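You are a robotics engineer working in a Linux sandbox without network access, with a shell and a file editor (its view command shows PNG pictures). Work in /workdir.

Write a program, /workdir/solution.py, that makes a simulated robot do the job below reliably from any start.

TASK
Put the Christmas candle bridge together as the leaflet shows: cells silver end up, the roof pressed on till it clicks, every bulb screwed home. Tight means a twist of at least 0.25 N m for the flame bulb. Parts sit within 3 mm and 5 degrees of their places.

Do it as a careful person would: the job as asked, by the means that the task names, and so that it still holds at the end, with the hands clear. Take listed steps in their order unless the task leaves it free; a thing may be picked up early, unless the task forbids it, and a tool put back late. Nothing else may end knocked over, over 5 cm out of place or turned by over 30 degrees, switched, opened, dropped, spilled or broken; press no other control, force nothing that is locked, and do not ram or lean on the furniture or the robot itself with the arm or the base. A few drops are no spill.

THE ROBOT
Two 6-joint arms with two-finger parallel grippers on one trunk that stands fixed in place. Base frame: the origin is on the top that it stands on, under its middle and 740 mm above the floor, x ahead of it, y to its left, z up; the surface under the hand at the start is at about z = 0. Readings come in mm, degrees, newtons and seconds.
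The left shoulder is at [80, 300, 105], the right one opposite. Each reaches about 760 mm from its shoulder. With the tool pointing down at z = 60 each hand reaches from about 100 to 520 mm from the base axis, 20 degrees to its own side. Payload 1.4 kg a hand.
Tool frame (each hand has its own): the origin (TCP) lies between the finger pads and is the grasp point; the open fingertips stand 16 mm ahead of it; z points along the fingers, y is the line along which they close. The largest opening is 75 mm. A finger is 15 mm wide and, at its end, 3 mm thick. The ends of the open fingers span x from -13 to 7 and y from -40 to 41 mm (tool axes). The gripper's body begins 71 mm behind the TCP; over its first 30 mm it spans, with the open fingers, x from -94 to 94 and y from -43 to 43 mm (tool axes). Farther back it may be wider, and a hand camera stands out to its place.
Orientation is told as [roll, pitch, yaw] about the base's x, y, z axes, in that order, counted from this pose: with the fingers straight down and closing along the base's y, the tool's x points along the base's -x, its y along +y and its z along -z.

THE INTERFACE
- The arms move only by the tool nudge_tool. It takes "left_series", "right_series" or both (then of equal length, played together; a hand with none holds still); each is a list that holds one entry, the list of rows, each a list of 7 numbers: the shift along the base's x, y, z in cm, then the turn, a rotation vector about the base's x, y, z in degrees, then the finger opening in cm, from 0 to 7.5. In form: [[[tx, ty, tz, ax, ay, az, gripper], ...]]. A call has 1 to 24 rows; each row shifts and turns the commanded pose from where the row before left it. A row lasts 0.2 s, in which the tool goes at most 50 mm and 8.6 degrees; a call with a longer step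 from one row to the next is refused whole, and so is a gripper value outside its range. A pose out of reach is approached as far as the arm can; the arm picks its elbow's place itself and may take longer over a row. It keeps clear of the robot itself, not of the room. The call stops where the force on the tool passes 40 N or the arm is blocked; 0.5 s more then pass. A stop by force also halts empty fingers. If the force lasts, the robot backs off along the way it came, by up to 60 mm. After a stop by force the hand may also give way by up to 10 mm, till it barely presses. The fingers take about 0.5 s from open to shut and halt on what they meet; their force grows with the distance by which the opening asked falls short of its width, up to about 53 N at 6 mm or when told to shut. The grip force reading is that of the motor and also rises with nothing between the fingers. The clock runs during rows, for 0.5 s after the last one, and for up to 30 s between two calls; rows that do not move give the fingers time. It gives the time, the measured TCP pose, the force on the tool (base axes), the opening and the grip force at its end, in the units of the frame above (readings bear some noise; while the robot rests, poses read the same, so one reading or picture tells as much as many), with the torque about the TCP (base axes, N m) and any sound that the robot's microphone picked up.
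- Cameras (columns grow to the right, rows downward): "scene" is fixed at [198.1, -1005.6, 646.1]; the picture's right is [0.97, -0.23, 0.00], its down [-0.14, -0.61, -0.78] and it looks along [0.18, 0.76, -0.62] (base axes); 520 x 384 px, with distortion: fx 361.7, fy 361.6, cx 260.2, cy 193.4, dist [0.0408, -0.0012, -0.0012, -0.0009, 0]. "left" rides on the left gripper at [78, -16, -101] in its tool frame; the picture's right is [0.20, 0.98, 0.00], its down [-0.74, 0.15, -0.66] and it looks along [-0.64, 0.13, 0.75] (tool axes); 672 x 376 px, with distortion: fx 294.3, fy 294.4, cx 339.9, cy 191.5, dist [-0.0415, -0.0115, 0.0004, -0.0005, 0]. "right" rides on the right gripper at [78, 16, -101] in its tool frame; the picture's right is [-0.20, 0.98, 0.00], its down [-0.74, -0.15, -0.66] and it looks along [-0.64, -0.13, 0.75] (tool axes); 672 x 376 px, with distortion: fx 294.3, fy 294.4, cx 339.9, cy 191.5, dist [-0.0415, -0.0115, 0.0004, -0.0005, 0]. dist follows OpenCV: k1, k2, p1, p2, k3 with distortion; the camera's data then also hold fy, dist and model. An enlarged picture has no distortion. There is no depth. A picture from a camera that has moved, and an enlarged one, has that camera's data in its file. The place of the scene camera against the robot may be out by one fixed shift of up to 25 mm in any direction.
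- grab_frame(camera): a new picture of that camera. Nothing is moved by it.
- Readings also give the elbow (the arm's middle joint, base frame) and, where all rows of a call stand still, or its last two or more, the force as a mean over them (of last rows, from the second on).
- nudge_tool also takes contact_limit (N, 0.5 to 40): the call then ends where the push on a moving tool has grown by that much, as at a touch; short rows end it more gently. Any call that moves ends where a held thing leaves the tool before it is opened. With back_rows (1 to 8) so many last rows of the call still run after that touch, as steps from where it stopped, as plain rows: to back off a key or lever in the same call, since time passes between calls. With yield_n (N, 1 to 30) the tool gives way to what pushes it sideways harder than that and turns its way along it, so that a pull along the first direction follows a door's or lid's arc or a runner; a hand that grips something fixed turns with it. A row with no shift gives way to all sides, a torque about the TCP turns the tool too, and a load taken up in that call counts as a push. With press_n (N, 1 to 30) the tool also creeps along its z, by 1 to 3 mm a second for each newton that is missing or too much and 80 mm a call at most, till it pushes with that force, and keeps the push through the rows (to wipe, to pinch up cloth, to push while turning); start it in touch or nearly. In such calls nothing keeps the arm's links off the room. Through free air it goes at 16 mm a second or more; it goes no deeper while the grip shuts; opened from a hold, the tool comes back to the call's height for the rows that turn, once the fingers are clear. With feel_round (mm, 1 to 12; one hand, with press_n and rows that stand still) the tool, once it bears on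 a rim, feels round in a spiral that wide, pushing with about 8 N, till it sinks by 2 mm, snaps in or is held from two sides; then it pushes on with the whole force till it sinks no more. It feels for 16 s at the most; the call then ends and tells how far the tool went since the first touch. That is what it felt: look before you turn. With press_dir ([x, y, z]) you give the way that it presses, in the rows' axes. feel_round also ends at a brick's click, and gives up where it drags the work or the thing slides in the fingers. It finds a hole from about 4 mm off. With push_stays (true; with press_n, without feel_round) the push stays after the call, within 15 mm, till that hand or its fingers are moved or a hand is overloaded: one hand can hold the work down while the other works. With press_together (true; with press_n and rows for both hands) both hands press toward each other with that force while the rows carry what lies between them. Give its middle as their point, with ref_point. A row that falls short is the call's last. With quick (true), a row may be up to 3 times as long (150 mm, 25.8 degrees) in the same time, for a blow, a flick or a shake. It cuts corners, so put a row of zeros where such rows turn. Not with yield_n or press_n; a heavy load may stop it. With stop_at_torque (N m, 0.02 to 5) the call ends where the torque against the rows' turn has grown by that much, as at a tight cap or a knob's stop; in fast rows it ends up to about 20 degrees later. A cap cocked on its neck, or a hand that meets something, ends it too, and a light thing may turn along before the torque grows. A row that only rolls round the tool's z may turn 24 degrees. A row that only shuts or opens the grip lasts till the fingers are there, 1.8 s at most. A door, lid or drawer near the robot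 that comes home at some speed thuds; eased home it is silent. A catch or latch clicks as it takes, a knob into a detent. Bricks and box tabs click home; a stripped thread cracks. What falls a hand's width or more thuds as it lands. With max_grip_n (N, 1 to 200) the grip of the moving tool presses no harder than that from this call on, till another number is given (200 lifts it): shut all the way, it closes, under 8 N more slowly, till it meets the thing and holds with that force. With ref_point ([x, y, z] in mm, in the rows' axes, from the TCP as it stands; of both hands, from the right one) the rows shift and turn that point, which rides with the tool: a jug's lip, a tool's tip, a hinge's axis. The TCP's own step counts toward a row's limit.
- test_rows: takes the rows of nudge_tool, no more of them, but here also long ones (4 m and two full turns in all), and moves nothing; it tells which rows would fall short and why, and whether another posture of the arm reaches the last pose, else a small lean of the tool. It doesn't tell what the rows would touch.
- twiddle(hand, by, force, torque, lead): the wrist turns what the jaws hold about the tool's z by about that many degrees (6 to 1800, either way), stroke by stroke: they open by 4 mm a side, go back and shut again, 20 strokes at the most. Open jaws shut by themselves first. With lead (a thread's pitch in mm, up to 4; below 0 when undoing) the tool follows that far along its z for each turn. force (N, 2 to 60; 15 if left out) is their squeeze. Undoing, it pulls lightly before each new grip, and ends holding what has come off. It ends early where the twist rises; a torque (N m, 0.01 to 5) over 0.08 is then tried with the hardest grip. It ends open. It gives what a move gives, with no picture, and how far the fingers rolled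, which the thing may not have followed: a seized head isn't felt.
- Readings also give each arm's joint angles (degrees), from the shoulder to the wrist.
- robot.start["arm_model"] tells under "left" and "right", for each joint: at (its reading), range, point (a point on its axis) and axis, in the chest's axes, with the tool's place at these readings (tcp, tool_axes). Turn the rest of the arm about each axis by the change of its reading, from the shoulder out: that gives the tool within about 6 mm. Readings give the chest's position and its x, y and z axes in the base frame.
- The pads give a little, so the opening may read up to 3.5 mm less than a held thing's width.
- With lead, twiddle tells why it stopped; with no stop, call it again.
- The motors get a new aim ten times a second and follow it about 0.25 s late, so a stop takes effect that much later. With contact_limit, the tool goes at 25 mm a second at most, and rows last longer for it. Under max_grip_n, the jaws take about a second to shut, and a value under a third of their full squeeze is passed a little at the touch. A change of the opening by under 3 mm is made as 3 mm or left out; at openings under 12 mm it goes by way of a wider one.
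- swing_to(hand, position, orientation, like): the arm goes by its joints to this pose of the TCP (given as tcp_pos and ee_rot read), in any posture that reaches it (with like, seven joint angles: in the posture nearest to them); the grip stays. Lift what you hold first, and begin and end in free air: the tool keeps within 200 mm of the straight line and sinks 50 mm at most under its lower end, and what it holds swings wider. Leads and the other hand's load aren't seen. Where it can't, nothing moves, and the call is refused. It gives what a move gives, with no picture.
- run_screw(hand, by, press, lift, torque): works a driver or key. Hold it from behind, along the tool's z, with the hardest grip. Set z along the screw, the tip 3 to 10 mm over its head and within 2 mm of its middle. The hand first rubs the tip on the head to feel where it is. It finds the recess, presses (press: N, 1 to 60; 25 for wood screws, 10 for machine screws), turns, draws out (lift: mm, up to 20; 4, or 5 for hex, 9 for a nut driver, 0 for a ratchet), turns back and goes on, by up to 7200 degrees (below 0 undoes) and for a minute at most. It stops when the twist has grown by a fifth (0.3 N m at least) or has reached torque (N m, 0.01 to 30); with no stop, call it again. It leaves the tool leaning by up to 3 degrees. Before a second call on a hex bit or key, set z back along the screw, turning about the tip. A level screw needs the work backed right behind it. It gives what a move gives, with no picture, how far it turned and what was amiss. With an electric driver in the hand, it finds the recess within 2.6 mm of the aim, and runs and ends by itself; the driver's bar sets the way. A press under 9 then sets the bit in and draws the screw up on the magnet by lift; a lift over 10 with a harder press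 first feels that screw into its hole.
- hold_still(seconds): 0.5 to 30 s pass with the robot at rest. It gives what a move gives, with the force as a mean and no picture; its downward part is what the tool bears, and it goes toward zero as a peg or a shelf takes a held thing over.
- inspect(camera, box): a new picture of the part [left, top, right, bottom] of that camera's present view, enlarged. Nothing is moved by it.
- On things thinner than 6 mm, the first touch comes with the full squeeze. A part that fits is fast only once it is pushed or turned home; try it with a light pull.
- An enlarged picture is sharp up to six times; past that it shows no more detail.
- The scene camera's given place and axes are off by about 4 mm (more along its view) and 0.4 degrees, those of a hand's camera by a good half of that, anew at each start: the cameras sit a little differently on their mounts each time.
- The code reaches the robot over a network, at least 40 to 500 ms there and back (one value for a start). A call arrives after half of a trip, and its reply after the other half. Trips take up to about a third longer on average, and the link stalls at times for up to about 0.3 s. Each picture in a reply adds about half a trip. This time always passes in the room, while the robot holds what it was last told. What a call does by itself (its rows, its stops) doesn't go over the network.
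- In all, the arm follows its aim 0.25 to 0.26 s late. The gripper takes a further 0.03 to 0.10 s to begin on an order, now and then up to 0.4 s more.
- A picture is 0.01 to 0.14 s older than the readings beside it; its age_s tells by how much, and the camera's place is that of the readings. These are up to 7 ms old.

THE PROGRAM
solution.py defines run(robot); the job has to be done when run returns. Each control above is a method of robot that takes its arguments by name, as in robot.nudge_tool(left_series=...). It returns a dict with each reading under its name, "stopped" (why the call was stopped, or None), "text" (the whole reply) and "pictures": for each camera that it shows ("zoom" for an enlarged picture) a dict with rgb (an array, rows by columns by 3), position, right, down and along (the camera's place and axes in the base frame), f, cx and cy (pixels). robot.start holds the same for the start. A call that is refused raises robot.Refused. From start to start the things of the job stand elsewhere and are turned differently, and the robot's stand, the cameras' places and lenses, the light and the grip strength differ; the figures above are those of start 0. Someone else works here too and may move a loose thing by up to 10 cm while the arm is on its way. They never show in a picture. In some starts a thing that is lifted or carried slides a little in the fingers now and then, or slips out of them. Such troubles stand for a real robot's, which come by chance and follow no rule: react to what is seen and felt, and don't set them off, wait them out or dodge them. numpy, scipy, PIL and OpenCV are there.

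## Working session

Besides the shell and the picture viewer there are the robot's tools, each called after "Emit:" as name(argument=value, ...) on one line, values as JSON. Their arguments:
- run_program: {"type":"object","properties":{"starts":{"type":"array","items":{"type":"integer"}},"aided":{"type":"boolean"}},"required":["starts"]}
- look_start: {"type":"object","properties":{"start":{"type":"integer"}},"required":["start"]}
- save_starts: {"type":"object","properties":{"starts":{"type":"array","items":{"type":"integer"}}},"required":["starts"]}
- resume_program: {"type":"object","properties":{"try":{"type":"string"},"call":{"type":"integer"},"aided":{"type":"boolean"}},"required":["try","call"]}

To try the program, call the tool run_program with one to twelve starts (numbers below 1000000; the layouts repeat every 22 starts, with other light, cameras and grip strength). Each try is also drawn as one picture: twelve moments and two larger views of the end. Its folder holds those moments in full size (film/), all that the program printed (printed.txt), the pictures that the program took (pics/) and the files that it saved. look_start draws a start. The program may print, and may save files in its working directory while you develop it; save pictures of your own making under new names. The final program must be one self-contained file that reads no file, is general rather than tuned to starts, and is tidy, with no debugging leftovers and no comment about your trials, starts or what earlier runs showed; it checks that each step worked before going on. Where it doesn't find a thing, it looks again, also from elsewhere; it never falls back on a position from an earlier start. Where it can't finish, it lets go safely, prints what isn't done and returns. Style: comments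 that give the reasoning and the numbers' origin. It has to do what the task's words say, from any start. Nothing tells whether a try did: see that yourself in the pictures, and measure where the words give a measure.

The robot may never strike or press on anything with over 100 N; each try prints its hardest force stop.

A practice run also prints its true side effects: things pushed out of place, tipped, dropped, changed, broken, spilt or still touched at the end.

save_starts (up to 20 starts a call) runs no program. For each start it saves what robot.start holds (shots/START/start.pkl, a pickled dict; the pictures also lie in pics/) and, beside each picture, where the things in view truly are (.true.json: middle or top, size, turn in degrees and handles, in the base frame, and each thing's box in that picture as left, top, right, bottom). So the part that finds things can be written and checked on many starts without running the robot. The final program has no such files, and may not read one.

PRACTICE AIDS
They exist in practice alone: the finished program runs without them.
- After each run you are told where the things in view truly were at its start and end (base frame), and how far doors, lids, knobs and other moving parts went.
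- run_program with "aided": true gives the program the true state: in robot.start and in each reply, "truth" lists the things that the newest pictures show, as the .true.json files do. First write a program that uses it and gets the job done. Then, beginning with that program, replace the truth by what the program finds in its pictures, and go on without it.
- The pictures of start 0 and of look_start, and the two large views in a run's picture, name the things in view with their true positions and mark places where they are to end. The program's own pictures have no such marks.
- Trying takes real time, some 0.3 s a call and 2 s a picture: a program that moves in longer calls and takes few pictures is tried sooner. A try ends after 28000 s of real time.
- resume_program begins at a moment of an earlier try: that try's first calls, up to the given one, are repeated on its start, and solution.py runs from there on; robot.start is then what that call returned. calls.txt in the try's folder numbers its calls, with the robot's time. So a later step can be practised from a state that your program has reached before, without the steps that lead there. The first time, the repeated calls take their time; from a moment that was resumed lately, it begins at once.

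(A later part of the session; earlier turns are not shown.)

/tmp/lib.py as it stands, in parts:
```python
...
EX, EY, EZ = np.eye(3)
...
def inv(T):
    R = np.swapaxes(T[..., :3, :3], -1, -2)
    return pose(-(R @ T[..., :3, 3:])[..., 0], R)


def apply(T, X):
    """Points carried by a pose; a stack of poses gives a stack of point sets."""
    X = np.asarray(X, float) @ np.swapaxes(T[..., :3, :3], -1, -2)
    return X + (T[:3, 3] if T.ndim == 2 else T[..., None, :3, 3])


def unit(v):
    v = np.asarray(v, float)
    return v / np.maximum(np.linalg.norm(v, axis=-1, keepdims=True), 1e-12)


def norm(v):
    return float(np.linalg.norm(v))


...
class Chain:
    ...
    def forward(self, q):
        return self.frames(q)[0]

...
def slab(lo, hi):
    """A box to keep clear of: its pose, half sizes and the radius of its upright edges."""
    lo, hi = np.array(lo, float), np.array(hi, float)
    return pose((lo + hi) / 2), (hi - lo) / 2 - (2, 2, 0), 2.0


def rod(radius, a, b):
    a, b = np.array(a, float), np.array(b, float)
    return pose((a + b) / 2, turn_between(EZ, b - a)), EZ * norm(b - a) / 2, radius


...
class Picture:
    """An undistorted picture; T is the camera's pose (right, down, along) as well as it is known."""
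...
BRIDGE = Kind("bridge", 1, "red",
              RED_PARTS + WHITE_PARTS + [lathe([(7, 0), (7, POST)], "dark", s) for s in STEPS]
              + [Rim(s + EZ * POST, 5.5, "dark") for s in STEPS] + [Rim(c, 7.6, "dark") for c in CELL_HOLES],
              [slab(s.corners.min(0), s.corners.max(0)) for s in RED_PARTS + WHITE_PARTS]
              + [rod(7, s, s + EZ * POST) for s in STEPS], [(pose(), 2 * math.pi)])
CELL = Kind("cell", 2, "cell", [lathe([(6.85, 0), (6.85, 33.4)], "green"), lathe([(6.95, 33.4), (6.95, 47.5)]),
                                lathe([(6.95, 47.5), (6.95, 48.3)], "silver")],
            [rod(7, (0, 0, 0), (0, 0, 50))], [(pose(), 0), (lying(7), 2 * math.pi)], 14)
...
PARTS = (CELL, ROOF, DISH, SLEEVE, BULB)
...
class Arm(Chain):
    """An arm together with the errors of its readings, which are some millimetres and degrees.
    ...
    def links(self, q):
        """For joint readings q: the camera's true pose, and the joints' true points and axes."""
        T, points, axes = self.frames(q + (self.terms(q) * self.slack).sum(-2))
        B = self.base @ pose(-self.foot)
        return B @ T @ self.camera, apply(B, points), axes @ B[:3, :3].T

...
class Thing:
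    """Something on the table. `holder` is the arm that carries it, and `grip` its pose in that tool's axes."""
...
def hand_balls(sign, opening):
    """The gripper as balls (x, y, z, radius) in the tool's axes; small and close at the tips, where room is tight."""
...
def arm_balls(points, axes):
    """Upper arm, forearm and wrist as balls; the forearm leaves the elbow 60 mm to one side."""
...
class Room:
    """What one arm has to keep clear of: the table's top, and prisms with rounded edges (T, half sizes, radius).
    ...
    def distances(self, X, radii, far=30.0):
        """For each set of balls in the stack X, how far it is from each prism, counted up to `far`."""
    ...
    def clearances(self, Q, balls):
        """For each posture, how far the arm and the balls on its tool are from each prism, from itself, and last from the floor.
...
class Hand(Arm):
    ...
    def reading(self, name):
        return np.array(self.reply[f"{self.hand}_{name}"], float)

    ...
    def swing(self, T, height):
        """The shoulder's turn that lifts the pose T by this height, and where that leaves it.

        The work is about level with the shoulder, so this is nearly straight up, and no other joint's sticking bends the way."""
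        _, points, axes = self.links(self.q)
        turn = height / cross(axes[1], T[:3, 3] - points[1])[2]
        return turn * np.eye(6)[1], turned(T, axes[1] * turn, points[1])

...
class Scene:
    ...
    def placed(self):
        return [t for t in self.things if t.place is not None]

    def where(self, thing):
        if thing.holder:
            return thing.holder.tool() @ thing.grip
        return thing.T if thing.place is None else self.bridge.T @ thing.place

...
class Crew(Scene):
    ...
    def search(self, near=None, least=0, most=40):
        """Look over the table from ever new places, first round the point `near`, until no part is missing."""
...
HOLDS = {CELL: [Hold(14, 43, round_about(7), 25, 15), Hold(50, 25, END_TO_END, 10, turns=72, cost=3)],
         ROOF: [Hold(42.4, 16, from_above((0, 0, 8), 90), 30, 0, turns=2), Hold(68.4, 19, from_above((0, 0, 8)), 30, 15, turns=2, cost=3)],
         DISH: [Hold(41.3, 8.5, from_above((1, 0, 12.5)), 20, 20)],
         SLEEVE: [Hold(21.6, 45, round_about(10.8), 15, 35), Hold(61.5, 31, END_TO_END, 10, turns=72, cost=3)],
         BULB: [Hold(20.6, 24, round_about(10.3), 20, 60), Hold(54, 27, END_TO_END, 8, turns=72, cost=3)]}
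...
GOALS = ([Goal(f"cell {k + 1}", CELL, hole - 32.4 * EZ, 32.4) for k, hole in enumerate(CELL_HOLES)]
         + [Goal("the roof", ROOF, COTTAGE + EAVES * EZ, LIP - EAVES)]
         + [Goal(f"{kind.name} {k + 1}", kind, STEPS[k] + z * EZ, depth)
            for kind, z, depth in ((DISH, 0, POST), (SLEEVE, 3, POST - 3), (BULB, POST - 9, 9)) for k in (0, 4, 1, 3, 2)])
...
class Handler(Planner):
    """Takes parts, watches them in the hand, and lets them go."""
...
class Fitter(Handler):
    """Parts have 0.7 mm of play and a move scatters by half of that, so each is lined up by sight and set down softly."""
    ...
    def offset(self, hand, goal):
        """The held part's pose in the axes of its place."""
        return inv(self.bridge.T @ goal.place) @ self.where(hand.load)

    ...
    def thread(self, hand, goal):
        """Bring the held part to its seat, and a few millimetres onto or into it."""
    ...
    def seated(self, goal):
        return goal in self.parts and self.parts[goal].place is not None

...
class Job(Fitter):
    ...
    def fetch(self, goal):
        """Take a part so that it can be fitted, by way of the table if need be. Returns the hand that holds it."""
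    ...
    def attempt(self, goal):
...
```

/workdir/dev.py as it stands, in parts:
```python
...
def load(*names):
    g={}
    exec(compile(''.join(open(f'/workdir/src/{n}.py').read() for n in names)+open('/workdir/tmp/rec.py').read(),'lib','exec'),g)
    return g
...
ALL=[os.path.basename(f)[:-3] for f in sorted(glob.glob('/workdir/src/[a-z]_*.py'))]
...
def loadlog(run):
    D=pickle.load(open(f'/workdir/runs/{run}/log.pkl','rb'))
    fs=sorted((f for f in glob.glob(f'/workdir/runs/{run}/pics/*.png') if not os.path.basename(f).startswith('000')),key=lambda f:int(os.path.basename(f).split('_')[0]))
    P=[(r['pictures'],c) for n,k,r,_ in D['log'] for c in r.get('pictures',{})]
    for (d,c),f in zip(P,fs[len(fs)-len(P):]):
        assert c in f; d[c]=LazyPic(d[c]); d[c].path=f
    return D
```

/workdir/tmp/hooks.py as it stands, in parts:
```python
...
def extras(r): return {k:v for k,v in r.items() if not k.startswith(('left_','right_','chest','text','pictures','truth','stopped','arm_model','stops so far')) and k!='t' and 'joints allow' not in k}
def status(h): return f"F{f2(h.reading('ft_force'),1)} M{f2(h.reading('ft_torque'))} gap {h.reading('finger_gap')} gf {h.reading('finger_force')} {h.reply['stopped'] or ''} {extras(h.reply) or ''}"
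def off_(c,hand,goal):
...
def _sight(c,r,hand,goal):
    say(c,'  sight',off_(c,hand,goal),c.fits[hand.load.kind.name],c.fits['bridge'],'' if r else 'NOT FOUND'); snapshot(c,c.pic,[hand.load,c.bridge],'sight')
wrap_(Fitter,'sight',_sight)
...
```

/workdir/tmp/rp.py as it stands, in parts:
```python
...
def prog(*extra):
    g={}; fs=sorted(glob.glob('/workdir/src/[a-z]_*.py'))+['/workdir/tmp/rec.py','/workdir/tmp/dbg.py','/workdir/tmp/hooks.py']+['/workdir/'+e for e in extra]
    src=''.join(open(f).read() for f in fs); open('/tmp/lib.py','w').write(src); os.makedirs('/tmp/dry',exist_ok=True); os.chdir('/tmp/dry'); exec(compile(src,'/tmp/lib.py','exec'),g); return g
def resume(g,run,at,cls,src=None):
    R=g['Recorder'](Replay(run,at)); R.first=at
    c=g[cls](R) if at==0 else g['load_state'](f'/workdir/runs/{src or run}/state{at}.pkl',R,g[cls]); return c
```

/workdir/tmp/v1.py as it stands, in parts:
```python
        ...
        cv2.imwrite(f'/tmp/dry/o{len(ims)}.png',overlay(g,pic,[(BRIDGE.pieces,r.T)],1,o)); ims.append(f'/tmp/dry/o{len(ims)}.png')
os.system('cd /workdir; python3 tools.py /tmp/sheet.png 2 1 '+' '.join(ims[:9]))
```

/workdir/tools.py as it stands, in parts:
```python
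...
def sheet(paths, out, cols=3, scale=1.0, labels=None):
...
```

Emit:
run_program(starts=[0], aided=true)

```text
start 0: the program ran to its end; ended at 155 s after 704 calls; force stops 0; side effects: none; picture: runs/026_start0/film.png
truly, at the start (base frame, mm): drip dish middle [259.0, 197.0, 6.0], turned 6.0 degrees; candle sleeve middle [231.0, 22.0, 31.0], turned -140.0 degrees; drip dish middle [602.0, 72.0, 6.0], turned -150.0 degrees; candle sleeve middle [349.0, 116.0, 31.0], turned 28.0 degrees; drip dish middle [277.0, 119.0, 6.0], turned -6.0 degrees; candle sleeve middle [289.0, 69.0, 31.0], turned 10.0 degrees; drip dish middle [178.0, -178.0, 6.0], turned 67.0 degrees; candle sleeve middle [210.0, 101.0, 31.0], turned 149.0 degrees; drip dish middle [484.0, -174.0, 6.0], turned -148.0 degrees; candle sleeve middle [218.0, -77.0, 31.0], turned -45.0 degrees; green cell middle [472.0, -322.0, 25.0], turned 45.0 degrees; green cell middle [200.0, -475.0, 25.0], turned -53.0 degrees; flame bulb middle [349.0, -586.0, 10.0], turned 82.0 degrees; flame bulb middle [312.0, -457.0, 10.0], turned -82.0 degrees; flame bulb middle [171.0, -389.0, 10.0], turned -153.0 degrees; flame bulb middle [220.0, -535.0, 10.0], turned -28.0 degrees
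truly, at the end (base frame, mm): drip dish middle [259.0, 197.0, 6.0], turned 6.0 degrees; candle sleeve middle [231.0, 22.0, 31.0], turned -140.0 degrees; drip dish middle [602.0, 72.0, 6.0], turned -150.0 degrees; candle sleeve middle [349.0, 116.0, 31.0], turned 28.0 degrees; drip dish middle [277.0, 119.0, 6.0], turned -6.0 degrees; candle sleeve middle [289.0, 69.0, 31.0], turned 10.0 degrees; drip dish middle [178.0, -178.0, 6.0], turned 67.0 degrees; candle sleeve middle [210.0, 101.0, 31.0], turned 149.0 degrees; drip dish middle [484.0, -174.0, 6.0], turned -148.0 degrees; candle sleeve middle [218.0, -77.0, 31.0], turned -45.0 degrees; green cell middle [472.0, -322.0, 25.0], turned 45.0 degrees; green cell middle [200.0, -475.0, 25.0], turned -53.0 degrees; flame bulb middle [349.0, -586.0, 10.0], turned 82.0 degrees; flame bulb middle [312.0, -457.0, 10.0], turned -82.0 degrees; flame bulb middle [171.0, -389.0, 10.0], turned -153.0 degrees; flame bulb middle [220.0, -535.0, 10.0], turned -28.0 degrees
right hand would fall short: row 24 (row 24: the arm would meet the robot's body; short by 4.0 mm and 0.0 degrees; no clear posture reaches the last pose from here; it does with the tool turned by [4.0, 14.0, -1.0] degrees about the base axes)
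```

```bash
cd /workdir && cat > tmp/body2.py <<'E'
from dev import *
import collections
g=load(*ALL); globals().update({k:v for k,v in g.items() if k[0]!='_'})
D=pickle.load(open('/workdir/runs/026_start0/body.pkl','rb'))
R=Arm(D['start'],'right'); L=Arm(D['start'],'left')
print(collections.Counter(w for Q,t in D['out'] for w in re.findall(r'row \d+: ([^;]*);',t)))
for Q,t in D['out'][1:4]: print(t[:250])
bad=[];ok=[]
for Q,t in D['out']:
    m=re.search(r'row (\d+): ([^;]*); short by ([\d.]+)',t)
    k=int(m[1])-1 if m else 24
    ok+=list(Q[8:k])
    if m and 'body' in m[2] and k>=8: bad.append((Q[k],Q[k-1],float(m[3])))
ok=np.array(ok); B=np.array([b[0] for b in bad]); print(len(ok),len(B),np.percentile([b[2] for b in bad],[10,50,90]))
fixed=[rod(58, (-12, 0, 0), (-12, 0, 115)), rod(30, (22, 0, 60), (-175, 0, 600))]
for a in (L,R):
    foot=a.base[:3,3]*(1,1,0); fixed+=[rod(50, foot, foot + 140 * EZ), slab(foot - (40, 106, 0), foot + (40, 106, 22))]
names='trunk mast Lfoot Lslab Rfoot Rslab own'.split()
room=Room(R,fixed,-500); balls=hand_balls(R.sign,75)
Cb,Co=room.clearances(B,balls)[:,:7],room.clearances(ok,balls)[:,:7]
for k,n in enumerate(names):
    s=Cb.argmin(1)==k
    print(n,s.sum(),'bad',np.percentile(Cb[s,k],[5,25,50,75,95,100]).round() if s.any() else '', 'ok min',np.percentile(Co[:,k],[0,.2,1]).round())
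pickle.dump((B,ok,bad),open('/tmp/body.pkl','wb'))
print(R.foot)
E
./py tmp/body2.py
```

```text
Counter({"the arm would meet the robot's body": 506, 'the arm would meet the other arm': 28})
right hand would fall short: row 21, 22, 23, 24 (row 21: the arm would meet the robot's body; short by 3.0 mm and 1.0 degrees; no clear posture reaches the last pose from here; it does with the tool turned by [-24.0, 18.0, -2.0] degrees about the bas
right hand would fall short: row 14, 15, 16, 17, 18, 19, 20, 21, 22, 23, 24 (row 14: the arm would meet the robot's body; short by 12.0 mm and 4.0 degrees; another posture of the arm reaches the last pose)
right hand would fall short: row 22, 23, 24 (row 22: the arm would meet the other arm; short by 9.0 mm and 1.0 degrees; no clear posture reaches the last pose from here; it does with the tool turned by [-2.0, 10.0, 11.0] degrees about the base axes)
8521 506 [ 3.  6. 10.]
trunk 94 bad [-25. -22. -19. -12.  21.  30.] ok min [-27. -23. -17.]
mast 184 bad [-27. -25. -21. -17. -10.  24.] ok min [-28. -24. -19.]
Lfoot 19 bad [-7. -0.  5. 15. 20. 26.] ok min [-20. -12.   3.]
Lslab 7 bad [ 6.  8. 13. 15. 18. 19.] ok min [-10.  15.  28.]
Rfoot 170 bad [-9.  1.  7. 13. 19. 28.] ok min [-20.  -4.   3.]
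Rslab 25 bad [-4.  1. 17. 23. 27. 29.] ok min [-3.  5. 17.]
own 7 bad [11. 17. 22. 24. 25. 25.] ok min [13. 20. 29.]
[  60. -300.  105.]
```

```bash
cd /workdir && cat > tmp/body3.py <<'E'
from dev import *
g=load(*ALL); globals().update({k:v for k,v in g.items() if k[0]!='_'})
D=pickle.load(open('/workdir/runs/026_start0/body.pkl','rb'))
R=Arm(D['start'],'right'); B,ok,bad=pickle.load(open('/tmp/body.pkl','rb'))
from scipy.optimize import minimize
balls=hand_balls(R.sign,40)
ok=ok[::1]
def pts(Q):
    eye,p,a=R.links(Q); X=apply(eye@R.tcp,balls[:,:3]); r=balls[:,3]+np.clip((-balls[:,2]-20)/15,0,5); l,t=arm_balls(p,a)
    return np.concatenate([X,l],1),np.r_[r,t],l,t
Xb,r,lb,t=pts(B); Xo,_,lo,_=pts(ok)
nb=len(balls)
# free space: top views of where ok balls went, at a few heights
im=[]
for z in (10,30,60,100,140,200):
    m=np.zeros((900,500),np.uint8)
    Y=Xo[:,:nb].reshape(-1,3); rr=np.tile(r[:nb],len(Xo)); s=np.abs(Y[:,2]-z)<rr
    for (x,y,zz),q in zip(Y[s][::2],rr[s][::2]): cv2.circle(m,(int(x+200),int(450-y)),int(math.sqrt(q*q-(zz-z)**2)),255,-1)
    m=cv2.cvtColor(m,cv2.COLOR_GRAY2BGR)
    for fy in (-300,300): cv2.circle(m,(260,450-fy),50,(0,0,255),1); cv2.rectangle(m,(220,450-fy-106),(300,450-fy+106),(0,255,0),1)
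    cv2.circle(m,(188,450),58,(0,0,255),1); cv2.putText(m,str(z),(10,30),0,1,(0,255,255),2)
    im.append(m)
cv2.imwrite('/tmp/sheet.png',cv2.resize(np.hstack(im),None,fx=.55,fy=.55,interpolation=cv2.INTER_AREA))
def dist(X,pr): return Room(R,pr).distances(X,r,60)
own=lambda X,l:(np.linalg.norm(X[:,:nb:2,None]-l[:,None,:4],axis=-1)-r[:nb:2,None]-t[:4]).min((1,2))
ob,oo=own(Xb,lb),own(Xo,lo)
def model(p):
    out=[rod(p[0],(p[1],0,0),(p[1],0,p[2])),rod(p[3],(22,0,60),(-175,0,600))]
    for y in (-300,300):
        f=np.array([p[4],y,0]); out+=[rod(p[5],f,f+p[6]*EZ),slab((p[7]-p[8],y-p[9],0),(p[7]+p[8],y+p[9],p[10]))]
    return out
near=np.minimum(dist(Xo,model([58,-12,115,30,60,50,140,60,40,106,22])).min(1),oo)<40; Xo,oo=Xo[near][::2],oo[near][::2]; print(len(Xo))
def cost(p):
    a=np.minimum(dist(Xb,model(p)).min(1),ob-p[11]); b=np.minimum(dist(Xo,model(p)).min(1),oo-p[11])
    return np.clip(a,0,25).sum()*3+np.clip(-b,0,25).sum(),a,b
p=np.array([50,-12,115,15,60,60,140,60,50,116,32,15.]); c=cost(p)[0]
for st in (12,6,6,3):
    for k in range(len(p)):
        for s in (st,-st):
            while True:
                q=p.copy(); q[k]+=s; d=cost(q)[0]
                if d<c-1e-6: p,c=q,d
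                else: break
    print(p,c)
_,a,b=cost(p); print(np.percentile(a,[50,75,90,97,100]),np.percentile(b,[0,1,5,10,25]))
for k in np.argsort(-a)[:12]: print(a[k].round(),np.degrees(B[k]).round(),R.forward(B[k])[:3,3].round(),dist(Xb[k:k+1],model(p))[0].round(),ob[k].round())
E
time ./py tmp/body3.py
```

```text
3491
[ 50. -12. 115.  15.  72.  72. 140.  60.  50. 128.  56.  27.] 7363.6198290324055
[ 50. -12. 109.  21.  54.  72. 134.  54.  44. 128.  56.  27.] 5598.290139785582
[ 50. -12. 103.  21.  60.  72. 134.  54.  44. 128.  56.  27.] 5537.12938362181
[ 53.  -9.  94.  21.  57.  72. 134.  57.  44. 128.  56.  24.] 5184.999676202793
[-2.    1.    5.   11.   21.99] [-39. -16.  -7.  -2.   6.]
22.0 [-51. -41. 134.  66.  85. -14.] [ 151. -406.  111.] [60 60 24 53 60 60] 46.0
22.0 [ 72. -39. 135.  69.  83. -24.] [  99. -176.  102.] [60 60 23 29 60 60] 46.0
22.0 [ 27. -26. 133.  66.  90. -10.] [ 187. -243.   83.] [60 60 24 60 60 60] 46.0
15.0 [ 73.  16. 111.  71.  72.  21.] [ 61. -72.  57.] [15 29 54 60 60 60] 106.0
15.0 [ 78.  35.  91.  61.  26. -90.] [10. 98. 40.] [15 33 38 60 60 35] 186.0
14.0 [ 77. -15. 124.  64.  32. -80.] [ -7. -63. 138.] [29 14 54 60 60 60] 140.0
14.0 [ 62. -47. 135.  59.  89.  -2.] [ 136. -157.  125.] [60 60 14 60 60 60] 64.0
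13.0 [ 73.   7. 119.  38.  51. -58.] [85. 33. 48.] [13 23 58 60 60 60] 185.0
13.0 [-79. -32. 135.  70.  89. -20.] [  72. -420.   86.] [60 60 24 13 60 60] 38.0
12.0 [ 75.   7. 124.  57.  81.  44.] [ 58. -81.  27.] [12 25 58 60 60 60] 142.0
12.0 [ 22. -27. 149.  60.  82.  74.] [ 145. -196.   29.] [60 60 12 17 60 60] 93.0
12.0 [ 31. -29. 135.  61.  90.  -2.] [ 196. -220.   84.] [60 60 12 60 60 60] 60.0
real	0m9.176s
user	0m8.968s
sys	0m0.172s
```

View /tmp/sheet.png

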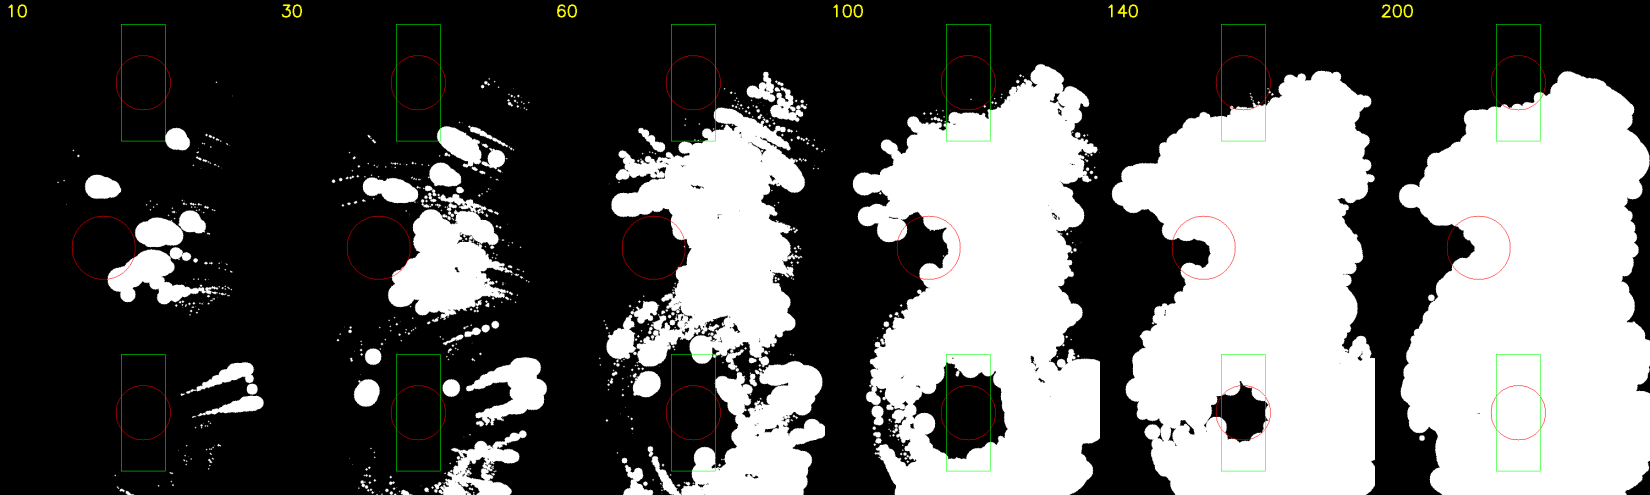

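```bash
cd /workdir && grep -c "" runs/025_*/dev.txt | tr '\n' ' '; grep "SLID\|left the fingers\|NOT FOUND\|peer failed\|NONE" runs/025_*/dev.txt | cut -c10-110 | head -50; cat > tmp/mv.py <<'E'
from dev import *
for run in sorted(glob.glob('/workdir/runs/025_*')):
    D=pickle.load(open(run+'/log.pkl','rb'))
    T=[t for t in D['truth'].values()]
    print(run[-7:],set(k for n,kk,r,_ in D['log'] for k in r if not k.startswith(('left_','right_'))), set(str(r.get('heard')) for n,kk,r,_ in D['log']))
E
./py tmp/mv.py | cut -c1-420
```

```text
runs/025_start0/dev.txt:138 runs/025_start11/dev.txt:801 runs/025_start12/dev.txt:204 runs/025_start2/dev.txt:631 runs/025_start3/dev.txt:863 runs/025_start4/dev.txt:1452 runs/025_start5/dev.txt:710 runs/025_start9/dev.txt:1591 start0/dev.txt:[60]   SLID [-1.0, -0.3, 2.7, -0.2, -0.1, 0.0]
start0/dev.txt:[92]   examine cell 1 32/81 343/343 NONE bridge [0.1, 0.7, 0.0]
start0/dev.txt:[93]   examine cell 1 28/79 358/359 NONE bridge [0.1, 0.7, -0.0]
start0/dev.txt:[96]   examine cell 1 14/66 261/306 NONE bridge [0.1, 0.7, 0.0]
start0/dev.txt:[99]   examine cell 1 13/59 277/314 NONE bridge [0.0, 0.6, -0.0]
start11/dev.txt:[54]   SLID [-1.8, -1.3, 2.6, 1.0, 1.3, 0.0]
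start11/dev.txt:[132]   peer failed 85/164
start11/dev.txt:[210]   sight [0.8, -0.3, -65.0] tilt [1.8, 1.6] 11/12 232/251 NOT FOUND
start11/dev.txt:[231]   peer failed 65/150
start11/dev.txt:[237]   SLID [0.6, 0.3, -0.8, -0.7, 7.5, 0.7]
start11/dev.txt:[248]   SLID [-1.9, -0.2, 0.4, 0.8, -3.9, -1.0]
start11/dev.txt:[315]   peer failed 85/168
start11/dev.txt:[335]   SLID [-0.6, 0.3, -0.8, -1.7, -13.7, 0.4]
start11/dev.txt:[337]   SLID [0.8, -0.0, 0.4, -1.3, 14.4, -0.3]
start11/dev.txt:[413]   examine sleeve 5 130/138 186/259 NONE bridge [-0.9, 2.5, 0.6]
start11/dev.txt:[414]   examine sleeve 5 22/80 157/202 NONE bridge [-1.0, 2.5, 0.6]
start11/dev.txt:[1038]   SLID [-0.2, -0.0, 1.0, 0.4, -4.0, -0.7]
start11/dev.txt:[1441]   peer failed 50/93
start11/dev.txt:[1621]   peer failed 12/94
start12/dev.txt:[96]   examine cell 1 39/103 228/353 NONE bridge [-1.0, -4.5, -0.0]
start12/dev.txt:[97]   examine cell 1 46/104 234/366 NONE bridge [-1.0, -4.5, -0.0]
start12/dev.txt:[100]   examine cell 1 18/64 191/289 NONE bridge [0.2, -3.1, -0.1]
start12/dev.txt:[103]   examine cell 1 22/78 144/199 NONE bridge [0.2, -2.1, -0.0]
start12/dev.txt:[206]   SLID [-2.0, -0.8, 3.0, 0.3, 1.4, -0.0]
start2/dev.txt:[71]   SLID [2.8, -0.5, -1.0, 0.8, 3.6, -0.2]
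start2/dev.txt:[75]   SLID [-1.9, 0.9, 1.6, -0.7, -1.0, 0.2]
start2/dev.txt:[87]   SLID [3.3, -1.2, -2.5, 0.8, 2.1, -0.2]
start2/dev.txt:[89]   SLID [-3.1, 0.7, 2.7, -0.3, -1.7, 0.1]
start2/dev.txt:[109]   SLID [3.3, -0.5, -2.7, -0.0, 2.0, 0.0]
start2/dev.txt:[244]   peer failed 82/166
start2/dev.txt:[246]   peer failed 84/157
start2/dev.txt:[297]   peer failed 48/154
start2/dev.txt:[564]   peer failed 77/162
start2/dev.txt:[566]   peer failed 75/152
start3/dev.txt:[216]   examine the roof 165/188 333/394 NONE bridge [0.9, 1.6, 0.2]
start3/dev.txt:[217]   examine the roof 154/176 369/429 NONE bridge [0.8, 1.6, 0.2]
start3/dev.txt:[228]   peer failed 0/167
start3/dev.txt:[239]   peer failed 74/158
start3/dev.txt:[287]   SLID [-0.2, -0.0, -3.1, 0.5, 1.9, -0.2]
start3/dev.txt:[295]   peer failed 70/168
start3/dev.txt:[297]   peer failed 69/161
start3/dev.txt:[473]   SLID [-2.1, -0.1, 3.2, 0.0, -1.2, -0.0]
start3/dev.txt:[1159]   SLID [0.7, -0.6, -0.9, 1.0, 5.5, -2.0]
start3/dev.txt:[1172]   SLID [1.5, -2.1, -0.6, 1.4, 2.7, -3.9]
start3/dev.txt:[1341]   peer failed 49/132
start4/dev.txt:[72]   SLID [-2.8, -0.7, 1.6, 0.3, -1.9, 0.0]
start4/dev.txt:[85]   SLID [-2.2, -0.5, 1.2, 0.3, -1.7, 0.0]
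start4/dev.txt:[198]   SLID [0.2, -0.3, 2.4, 0.8, 17.9, -0.2]
start4/dev.txt:[200]   SLID [0.1, 0.2, -1.7, -1.3, -11.9, 0.5]
start4/dev.txt:[268]   peer failed 0/169
_start0 {'stopped', "left joints allow a turn about the tool's z of", '2.97 times; it has an f, cx and cy of its own', '3.03 times; it has an f, cx and cy of its own', '3.29 times; it has an f, cx and cy of its own', '3.04 times; it has an f, cx and cy of its own', '3.21 times; it has an f, cx and cy of its own', '3.45 times; it has an f, cx and cy of its own', 'text', '3.00 times; it has an f, cx and cy of its own',
start11 {'2.78 times; it has an f, cx and cy of its own', '1.93 times; it has an f, cx and cy of its own', '2.28 times; it has an f, cx and cy of its own', '2.77 times; it has an f, cx and cy of its own', '2.58 times; it has an f, cx and cy of its own', '1.45 times; it has an f, cx and cy of its own', '2.36 times; it has an f, cx and cy of its own', '1.30 times; it has an f, cx and cy of its own', '1.64 times; it has
start12 {'2.70 times; it has an f, cx and cy of its own', '3.01 times; it has an f, cx and cy of its own', 'stopped', "left joints allow a turn about the tool's z of", '2.97 times; it has an f, cx and cy of its own', '2.59 times; it has an f, cx and cy of its own', '3.10 times; it has an f, cx and cy of its own', '3.19 times; it has an f, cx and cy of its own', '2.77 times; it has an f, cx and cy of its own', '2.58 t
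_start2 {'2.78 times; it has an f, cx and cy of its own', '1.98 times; it has an f, cx and cy of its own', '2.07 times; it has an f, cx and cy of its own', '2.77 times; it has an f, cx and cy of its own', '2.28 times; it has an f, cx and cy of its own', '2.58 times; it has an f, cx and cy of its own', '2.36 times; it has an f, cx and cy of its own', '2.15 times; it has an f, cx and cy of its own', '2.87 times; it has
_start3 {'2.78 times; it has an f, cx and cy of its own', '2.28 times; it has an f, cx and cy of its own', '2.77 times; it has an f, cx and cy of its own', '2.58 times; it has an f, cx and cy of its own', '1.45 times; it has an f, cx and cy of its own', '2.36 times; it has an f, cx and cy of its own', '2.80 times; it has an f, cx and cy of its own', '2.92 times; it has an f, cx and cy of its own', '1.81 times; it has
_start4 {'1.98 times; it has an f, cx and cy of its own', '1.94 times; it has an f, cx and cy of its own', '1.93 times; it has an f, cx and cy of its own', '2.28 times; it has an f, cx and cy of its own', '2.77 times; it has an f, cx and cy of its own', '1.45 times; it has an f, cx and cy of its own', '2.36 times; it has an f, cx and cy of its own', '1.30 times; it has an f, cx and cy of its own', '1.64 times; it has
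_start5 {'3.01 times; it has an f, cx and cy of its own', '1.94 times; it has an f, cx and cy of its own', '3.03 times; it has an f, cx and cy of its own', '2.28 times; it has an f, cx and cy of its own', '2.77 times; it has an f, cx and cy of its own', '2.58 times; it has an f, cx and cy of its own', '2.36 times; it has an f, cx and cy of its own', '1.30 times; it has an f, cx and cy of its own', '2.15 times; it has
_start9 {'3.01 times; it has an f, cx and cy of its own', '2.78 times; it has an f, cx and cy of its own', '1.40 times; it has an f, cx and cy of its own', '1.93 times; it has an f, cx and cy of its own', '2.07 times; it has an f, cx and cy of its own', '2.58 times; it has an f, cx and cy of its own', '2.36 times; it has an f, cx and cy of its own', 'stopped in row 5 (right hand)', '1.30 times; it has an f, cx and cy
```

```bash
cd /workdir && python3 tools.py /tmp/sheet.png 3 0.7 runs/025_start11/d0132_peerfail.jpg runs/025_start2/d0244_peerfail.jpg runs/025_start2/d0297_peerfail.jpg runs/025_start3/d0216_done.jpg runs/025_start11/d0413_done.jpg runs/025_start11/d0335_sight.jpg runs/025_start2/d0071_sight.jpg runs/025_start2/d0075_sight.jpg runs/025_start0/d0060_sight.jpg
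```

```text
(no output)
```

View /tmp/sheet.png

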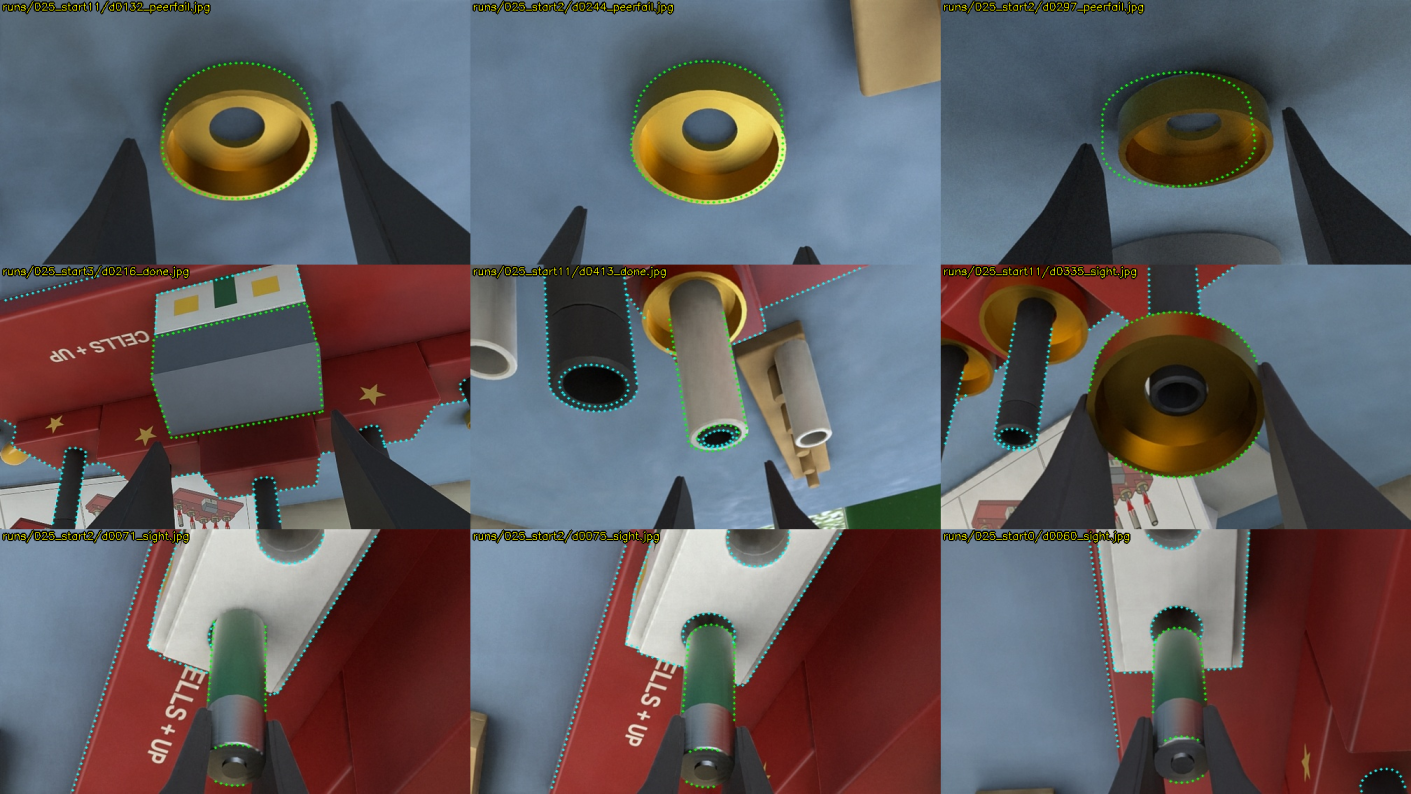

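```bash
cd /workdir && cat > tmp/th1.py <<'E'
from rp import *
import sys
g=prog(); globals().update({k:v for k,v in g.items() if k[0]!='_'})
g['snapshot']=lambda *a:None
ev=[]
f0=Fitter.lower
def lower(s,hand,goal,T):
    a=s.offset(hand,goal); P=inv(s.bridge.T@goal.place); ray=unit(a[:3,3]-apply(P,hand.eye()[:3,3]))
    aim=apply(P,hand.swing(s.where(hand.load),-(a[2,3]-goal.depth))[1][:3,3])
    f0(s,hand,goal,T)
    b=s.offset(hand,goal); ev.append((cur,goal.kind.name,ray,aim,b[:3,3]-goal.depth*EZ,hand.reading('ft_force'),b[:2,2]))
Fitter.lower=lower
for run in sorted(glob.glob('/workdir/runs/025_*')):
    run=run.split('/')[-1]
    L=loadlog(run); import rp; rp.loadlog=lambda r:L
    for line in open(f'/workdir/runs/{run}/dev.txt'):
        m=re.match(r'\[(\d+)\] == (\w+)',line)
        if m:
            cur=(run,int(m[1])); c=resume(g,run,int(m[1]),'Job'); g['_C'][:]=[c]
            if c.seated(GOALS[len(c.done)]): continue
            try: hand=c.fetch(GOALS[len(c.done)]); c.thread(hand,GOALS[len(c.done)])
            except Exception as e:
                if not isinstance(e,Trouble): print(cur,repr(e))
pickle.dump(ev,open('/tmp/ev.pkl','wb'))
E
time ./py tmp/th1.py 2>&1 | tail -5
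cat > tmp/th2.py <<'E'
from dev import *
ev=pickle.load(open('/tmp/ev.pkl','rb'))
im=np.full((640,1600,3),255,np.uint8)
for j,kind in enumerate(['cell','roof','dish','sleeve','bulb']):
    E=[e for e in ev if e[1]==kind]; ok=np.array([e[4][2]<-2.8 for e in E])
    print(kind,len(E),'in',ok.sum(),'blocked z',np.round([e[4][2] for e,o in zip(E,ok) if not o],1)[:40],'in z',np.percentile([e[4][2] for e,o in zip(E,ok) if o],[0,10,50,100]),'Fz in',np.percentile([e[5][2] for e,o in zip(E,ok) if o],[10,50,90,100]))
    for row,k in enumerate((3,4)):
        c=np.array([160+320*j,160+320*row]); cv2.circle(im,tuple(c.tolist()),35,(160,160,160)); cv2.circle(im,tuple(c.tolist()),100,(200,200,200)); cv2.putText(im,kind+(' aim',' landed')[row],(320*j+5,320*row+15),0,.5,(0,0,0))
        for e,o in zip(E,ok):
            r=e[2][:2]/np.linalg.norm(e[2][:2]); p=np.array([e[k][:2]@r,e[k][:2]@[-r[1],r[0]]])
            cv2.circle(im,tuple((c+50*p).astype(int).tolist()),3,(0,160,0) if o else (0,0,255),-1)
cv2.imwrite('/tmp/sheet.png',im)
E
./py tmp/th2.py
```

```text
('025_start12', 1960) End('call 1988: grab_frame instead of nudge_tool')
('025_start12', 2144) End('call 2206: nudge_tool instead of grab_frame')
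('025_start12', 2333) End('call 2354: nudge_tool instead of grab_frame')
('025_start12', 2516) End('call 2568: grab_frame instead of nudge_tool')
('025_start5', 525) End('call 527: grab_frame instead of nudge_tool')
cell 22 in 16 blocked z [-1.6 -2.6 -2.1 -2.1 -1.5 -1.6] in z [-7.86 -7.14 -4.72 -2.89] Fz in [-1.95 -0.65  4.75 11.  ]
roof 11 in 6 blocked z [-1.5 -0.1 -0.2 -0.4  0.7] in z [-5.06 -4.96 -4.53 -3.79] Fz in [0.3  4.55 5.4  5.5 ]
dish 77 in 30 blocked z [-0.4  0.4  0.3  0.2  0.1 -0.9  0.4  0.7  0.3  0.1 -0.2  0.1 -0.1  0.3  0.1  0.2 -0.  -0.3 -0.2 -0.   0.5 -2.4 -0.7 -0.9  1.1  1.   0.4 -0.8 -1.1 -1.7 -1.8 -2.  -0.1  1.2  1.2 -0.5 -1.2 -0.5 -0.5
 -0.3] in z [-7.94 -6.45 -5.04 -2.85] Fz in [-2.42 -0.15  1.16  8.3 ]
sleeve 48 in 30 blocked z [-0.9 -1.6 -1.2 -1.3  0.3 -0.2  0.7  0.2 -0.5 -0.6  0.4 -0.9 -0.2  0.2 -0.2  0.2 -0.9 -0.3] in z [-7.23 -6.55 -5.05 -3.72] Fz in [-2.39  0.1   1.63  2.  ]
bulb 29 in 18 blocked z [-1.4 -0.1 -1.7 -2.3 -1.7 -2.  -2.2 -1.  -2.3 -0.4  0.1] in z [-5.56 -5.07 -4.68 -3.08] Fz in [-0.96  1.15  2.33  3.2 ]
real	7m31.865s
user	7m22.592s
sys	0m5.783s
```

View /tmp/sheet.png

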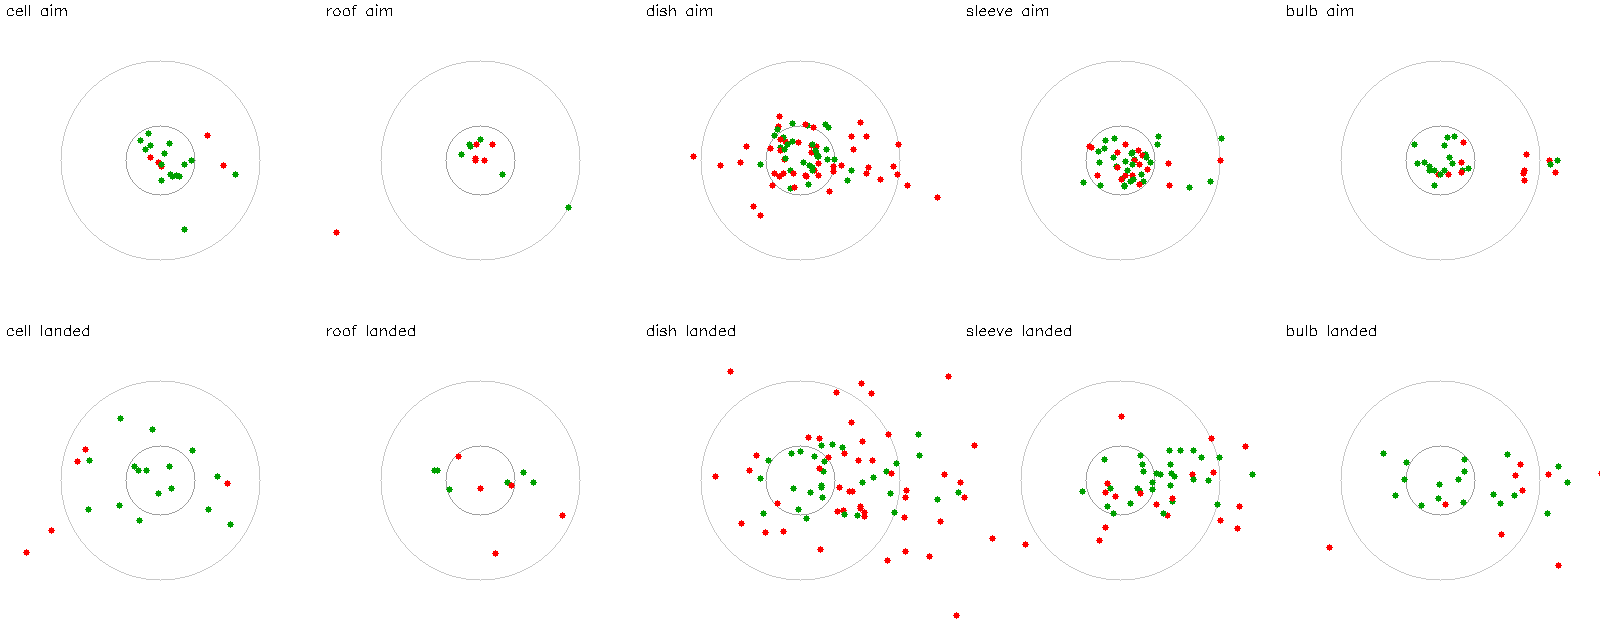

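```bash
cd /workdir && cat > tmp/w1.py <<'E'
from rp import *
import sys,rp
g=prog(); globals().update({k:v for k,v in g.items() if k[0]!='_'})
g['snapshot']=lambda *a:None
eps=[]
f0=Handler.watch; L0=loadlog
def watch(s,hand,pic):
    t=hand.load; v=s.without_bridge(pic); v.rgb=v.rgb.astype(np.float16); v.__dict__.pop('shades',None)
    eps[-1]['w'].append(dict(pic=v.__dict__,tool=hand.tool(),grip=t.grip,doubt=t.grip_doubt,bridge=s.bridge.T,F=hand.reading('ft_force'),call=len(s.robot.log)+s.robot.first,by=traceback.extract_stack()[-3].name+'.'+traceback.extract_stack()[-4].name,others=[(k,T) for k,T in [(x.kind.name,s.where(x)) for x in [s.bridge]+s.placed()]]))
    return f0(s,hand,pic)
Handler.watch=watch
for run in sorted(glob.glob('/workdir/runs/025_*')):
    run=run.split('/')[-1]; L=L0(run); rp.loadlog=lambda r:L; n=0
    for line in open(f'/workdir/runs/{run}/dev.txt'):
        m=re.match(r'\[(\d+)\] == cell',line)
        if m and int(m[1])<300:
            c=resume(g,run,int(m[1]),'Job'); g['_C'][:]=[c]; goal=GOALS[len(c.done)]; eps.append(dict(run=run,goal=goal.name,w=[]))
            try: c.attempt(goal)
            except Exception as e: print(run,repr(e))
pickle.dump(eps,open('/tmp/eps.pkl','wb'))
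E
time ./py tmp/w1.py 2>&1 | tail -5
cat > tmp/w2.py <<'E'
from dev import *
src=''.join(open(f'/workdir/src/{n}.py').read() for n in ALL)
for a in sys.argv[1:]:
    x,y=a.split('=>'); assert x in src,x; src=src.replace(x,y)
g={}; exec(compile(src,'lib','exec'),g); globals().update({k:v for k,v in g.items() if k[0]!='_'})
class H:
    def tool(s): return s.T
class S(Handler):
    def __init__(s): pass
    def without_bridge(s,p): return p
    def others(s,p,t): return s.o
kinds={k.name:k for k in PARTS+(BRIDGE,)}
for e in pickle.load(open('/tmp/eps.pkl','rb')):
    c=S(); h=H(); t=Thing(CELL,None); t.holder=h; h.load=t; t.hold=HOLDS[CELL][0]; goal=[x for x in GOALS if x.name==e['goal']][0]; out=[]; al=[]
    for k,w in enumerate(e['w']):
        p=Picture.__new__(Picture); p.__dict__.update(w['pic']); p.rgb=p.rgb.astype(np.float32)
        if 'take' in w['by']: t.grip,t.grip_doubt=w['grip'],w['doubt']; g0=t.grip; al=[]
        h.T=w['tool']; c.o=[(kinds[n].pieces,T) for n,T in w['others']]
        ok=c.watch(h,p); M=inv(w['bridge']@goal.place)@h.T@t.grip
        ray=unit(t.grip[:3,3]-apply(inv(h.T),p.T[:3,3])); al.append(f"{(t.grip-g0)[:3,3]@ray:.1f}"+('' if ok else '?'))
        z=M[2,3]-goal.depth
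        if w['F'][2]>3.5 and (z>-4 or z<-28) and w['F'][2]<12: out.append(f"{z if z>-4 else M[2,3]:.1f}"+('r' if z>-4 else 's'))
    print(e['run'][4:],e['goal'],' '.join(out),'|',' '.join(al[:16]))
E
./py tmp/w2.py; echo; ./py tmp/w2.py "1 / 0.5 ** 2=>1 / 2 ** 2"
```

```text
025_start0 Trouble('it does not sit in its place')
025_start0 Trouble('no cell can be reached')
025_start12 Trouble('it does not sit in its place')
025_start12 Trouble('the right hand was stopped: it ended far from its aim')

real	0m46.231s
user	0m43.732s
sys	0m1.446s
Traceback (most recent call last):
  File "/workdir/tmp/w2.py", line 19, in <module>
    ok=c.watch(h,p); M=inv(w['bridge']@goal.place)@h.T@t.grip
  File "lib", line 1927, in watch
  File "lib", line 1872, in sliding
TypeError: 'NoneType' object is not subscriptable
Traceback (most recent call last):
  File "/workdir/tmp/w2.py", line 19, in <module>
    ok=c.watch(h,p); M=inv(w['bridge']@goal.place)@h.T@t.grip
  File "lib", line 1927, in watch
  File "lib", line 1872, in sliding
TypeError: 'NoneType' object is not subscriptable
```

```bash
cd /workdir && sed -i "s/if 'take' in w\['by'\]: /if k==0: /" tmp/w2.py && sed -i "s/^for e in pickle.load(open('\/tmp\/eps.pkl','rb')):/for e in [e for e in pickle.load(open('\/tmp\/eps.pkl','rb')) if e['w']]:/" tmp/w2.py && ./py tmp/w2.py; echo; ./py tmp/w2.py "1 / 0.5 ** 2=>1 / 2 ** 2"
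```

```text
start0 cell 1 -3.1r -3.1r -3.0r | -0.2 2.6 3.7 3.9 3.9 4.0 4.1 4.1 3.9 3.7 3.5 3.3
start0 cell 1 -3.7s | -0.2 0.3 0.6 0.9 0.6 0.9
start11 cell 1  | 3.2 2.9 2.7 2.6 2.5 2.9
start11 cell 2 -2.9s | -0.0 1.7 1.3 1.7 1.7 1.8
start12 cell 1 -1.3r -1.5r -1.7r | -0.2 -0.4 -0.5 -0.5 -0.4 -0.0 0.4 0.7 0.9 1.1 1.3 1.2 1.2 1.3
start12 cell 1  | 3.7 3.7
start2 cell 1 -1.4r -2.4r -2.9s | -0.5 1.6 1.9 2.0 1.8 2.0 -0.2 -0.1 -0.2 -0.3 -0.4 -0.5 -0.5 -0.6 -0.7 -0.6
start2 cell 2 -2.6s | -0.7 -0.7 -0.6 -0.5 -0.5 -0.7 -0.6
start3 cell 1 -1.3r -4.6s | 0.8 1.1 1.3 1.5 1.5 1.8 2.0 0.4 1.0 4.4 4.7 4.8 4.9 4.9 4.9
start3 cell 2 0.0r -1.7s | 0.6 0.6 0.9 1.2 1.2 1.4 1.3 1.6 1.7 1.8 1.6 1.6
start4 cell 1 -1.6r -3.8s | -0.3 0.4 0.6 3.3 3.5 3.7 2.0 1.7 1.7 3.7 3.9 3.9 3.9 4.0 4.0 4.2
start4 cell 2  | 0.0 0.2 0.2 0.3 0.4 0.7 1.2
start5 cell 1  | 1.8 1.8 1.9 2.0 2.1 2.6
start5 cell 2 -2.5s | -0.2 -0.4 -0.4 -0.5 -0.6 -0.6 -0.6 0.0 0.6
start9 cell 1  | 2.5 2.6 2.8 2.9 3.3
start9 cell 2  | 2.7 3.0 3.1 3.1 2.2 2.2

start0 cell 1  | -0.2 2.9 4.3 4.9 5.7 5.7 5.8 5.8 5.7 5.7 5.7 5.5
start0 cell 1 -2.5s | -0.3 0.1 0.5 0.8 -0.8 -0.6
start11 cell 1  | -0.0 3.6 4.9 5.3 5.0 4.9
start11 cell 2 -2.8s | -0.1 1.9 1.6 2.3 1.6 1.5
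start12 cell 1 -2.9r -2.9r -3.0r | -0.4 -0.3 -0.2 -0.1 1.3 2.1 2.5 2.6 2.6 2.6 2.6 2.4 2.2 2.2
start12 cell 1  | 3.1 4.0
start2 cell 1 -4.6s | -0.7 -0.6 -0.5 -0.4 0.4 0.8 0.7 2.6 2.7 6.7 7.6 9.1 9.0 9.3 7.2 10.5
start2 cell 2 -2.9s | -0.5 -0.2 -0.1 0.1 0.1 0.1 0.0
start3 cell 1 -1.8r -6.1s | 0.2 0.5 -0.3 -0.1 0.6 0.8 1.0 1.0 2.2 5.1 6.1 6.8 6.8 6.6 6.5
start3 cell 2 -0.2r -2.7s | -0.1 -0.0 2.0 2.4 1.3 3.0 2.7 3.4 3.3 3.2 3.2 3.2
start4 cell 1 -6.3s | -0.3 0.1 0.2 3.7 5.2 6.1 6.6 7.1 7.2 7.2 7.7 7.8 7.9 7.8 7.0 6.6
start4 cell 2  | 3.1 4.5 4.5 4.9 5.0 4.9 4.9
start5 cell 1  | 2.5 4.2 4.5 4.7 2.5 2.4
start5 cell 2 -5.0s | -0.4 -0.3 1.8 3.0 3.7 3.7 3.9 3.9 3.9
start9 cell 1  | 2.0 3.7 4.7 4.6 4.6
start9 cell 2  | -0.3 0.0 0.4 0.7 0.6 0.6
```

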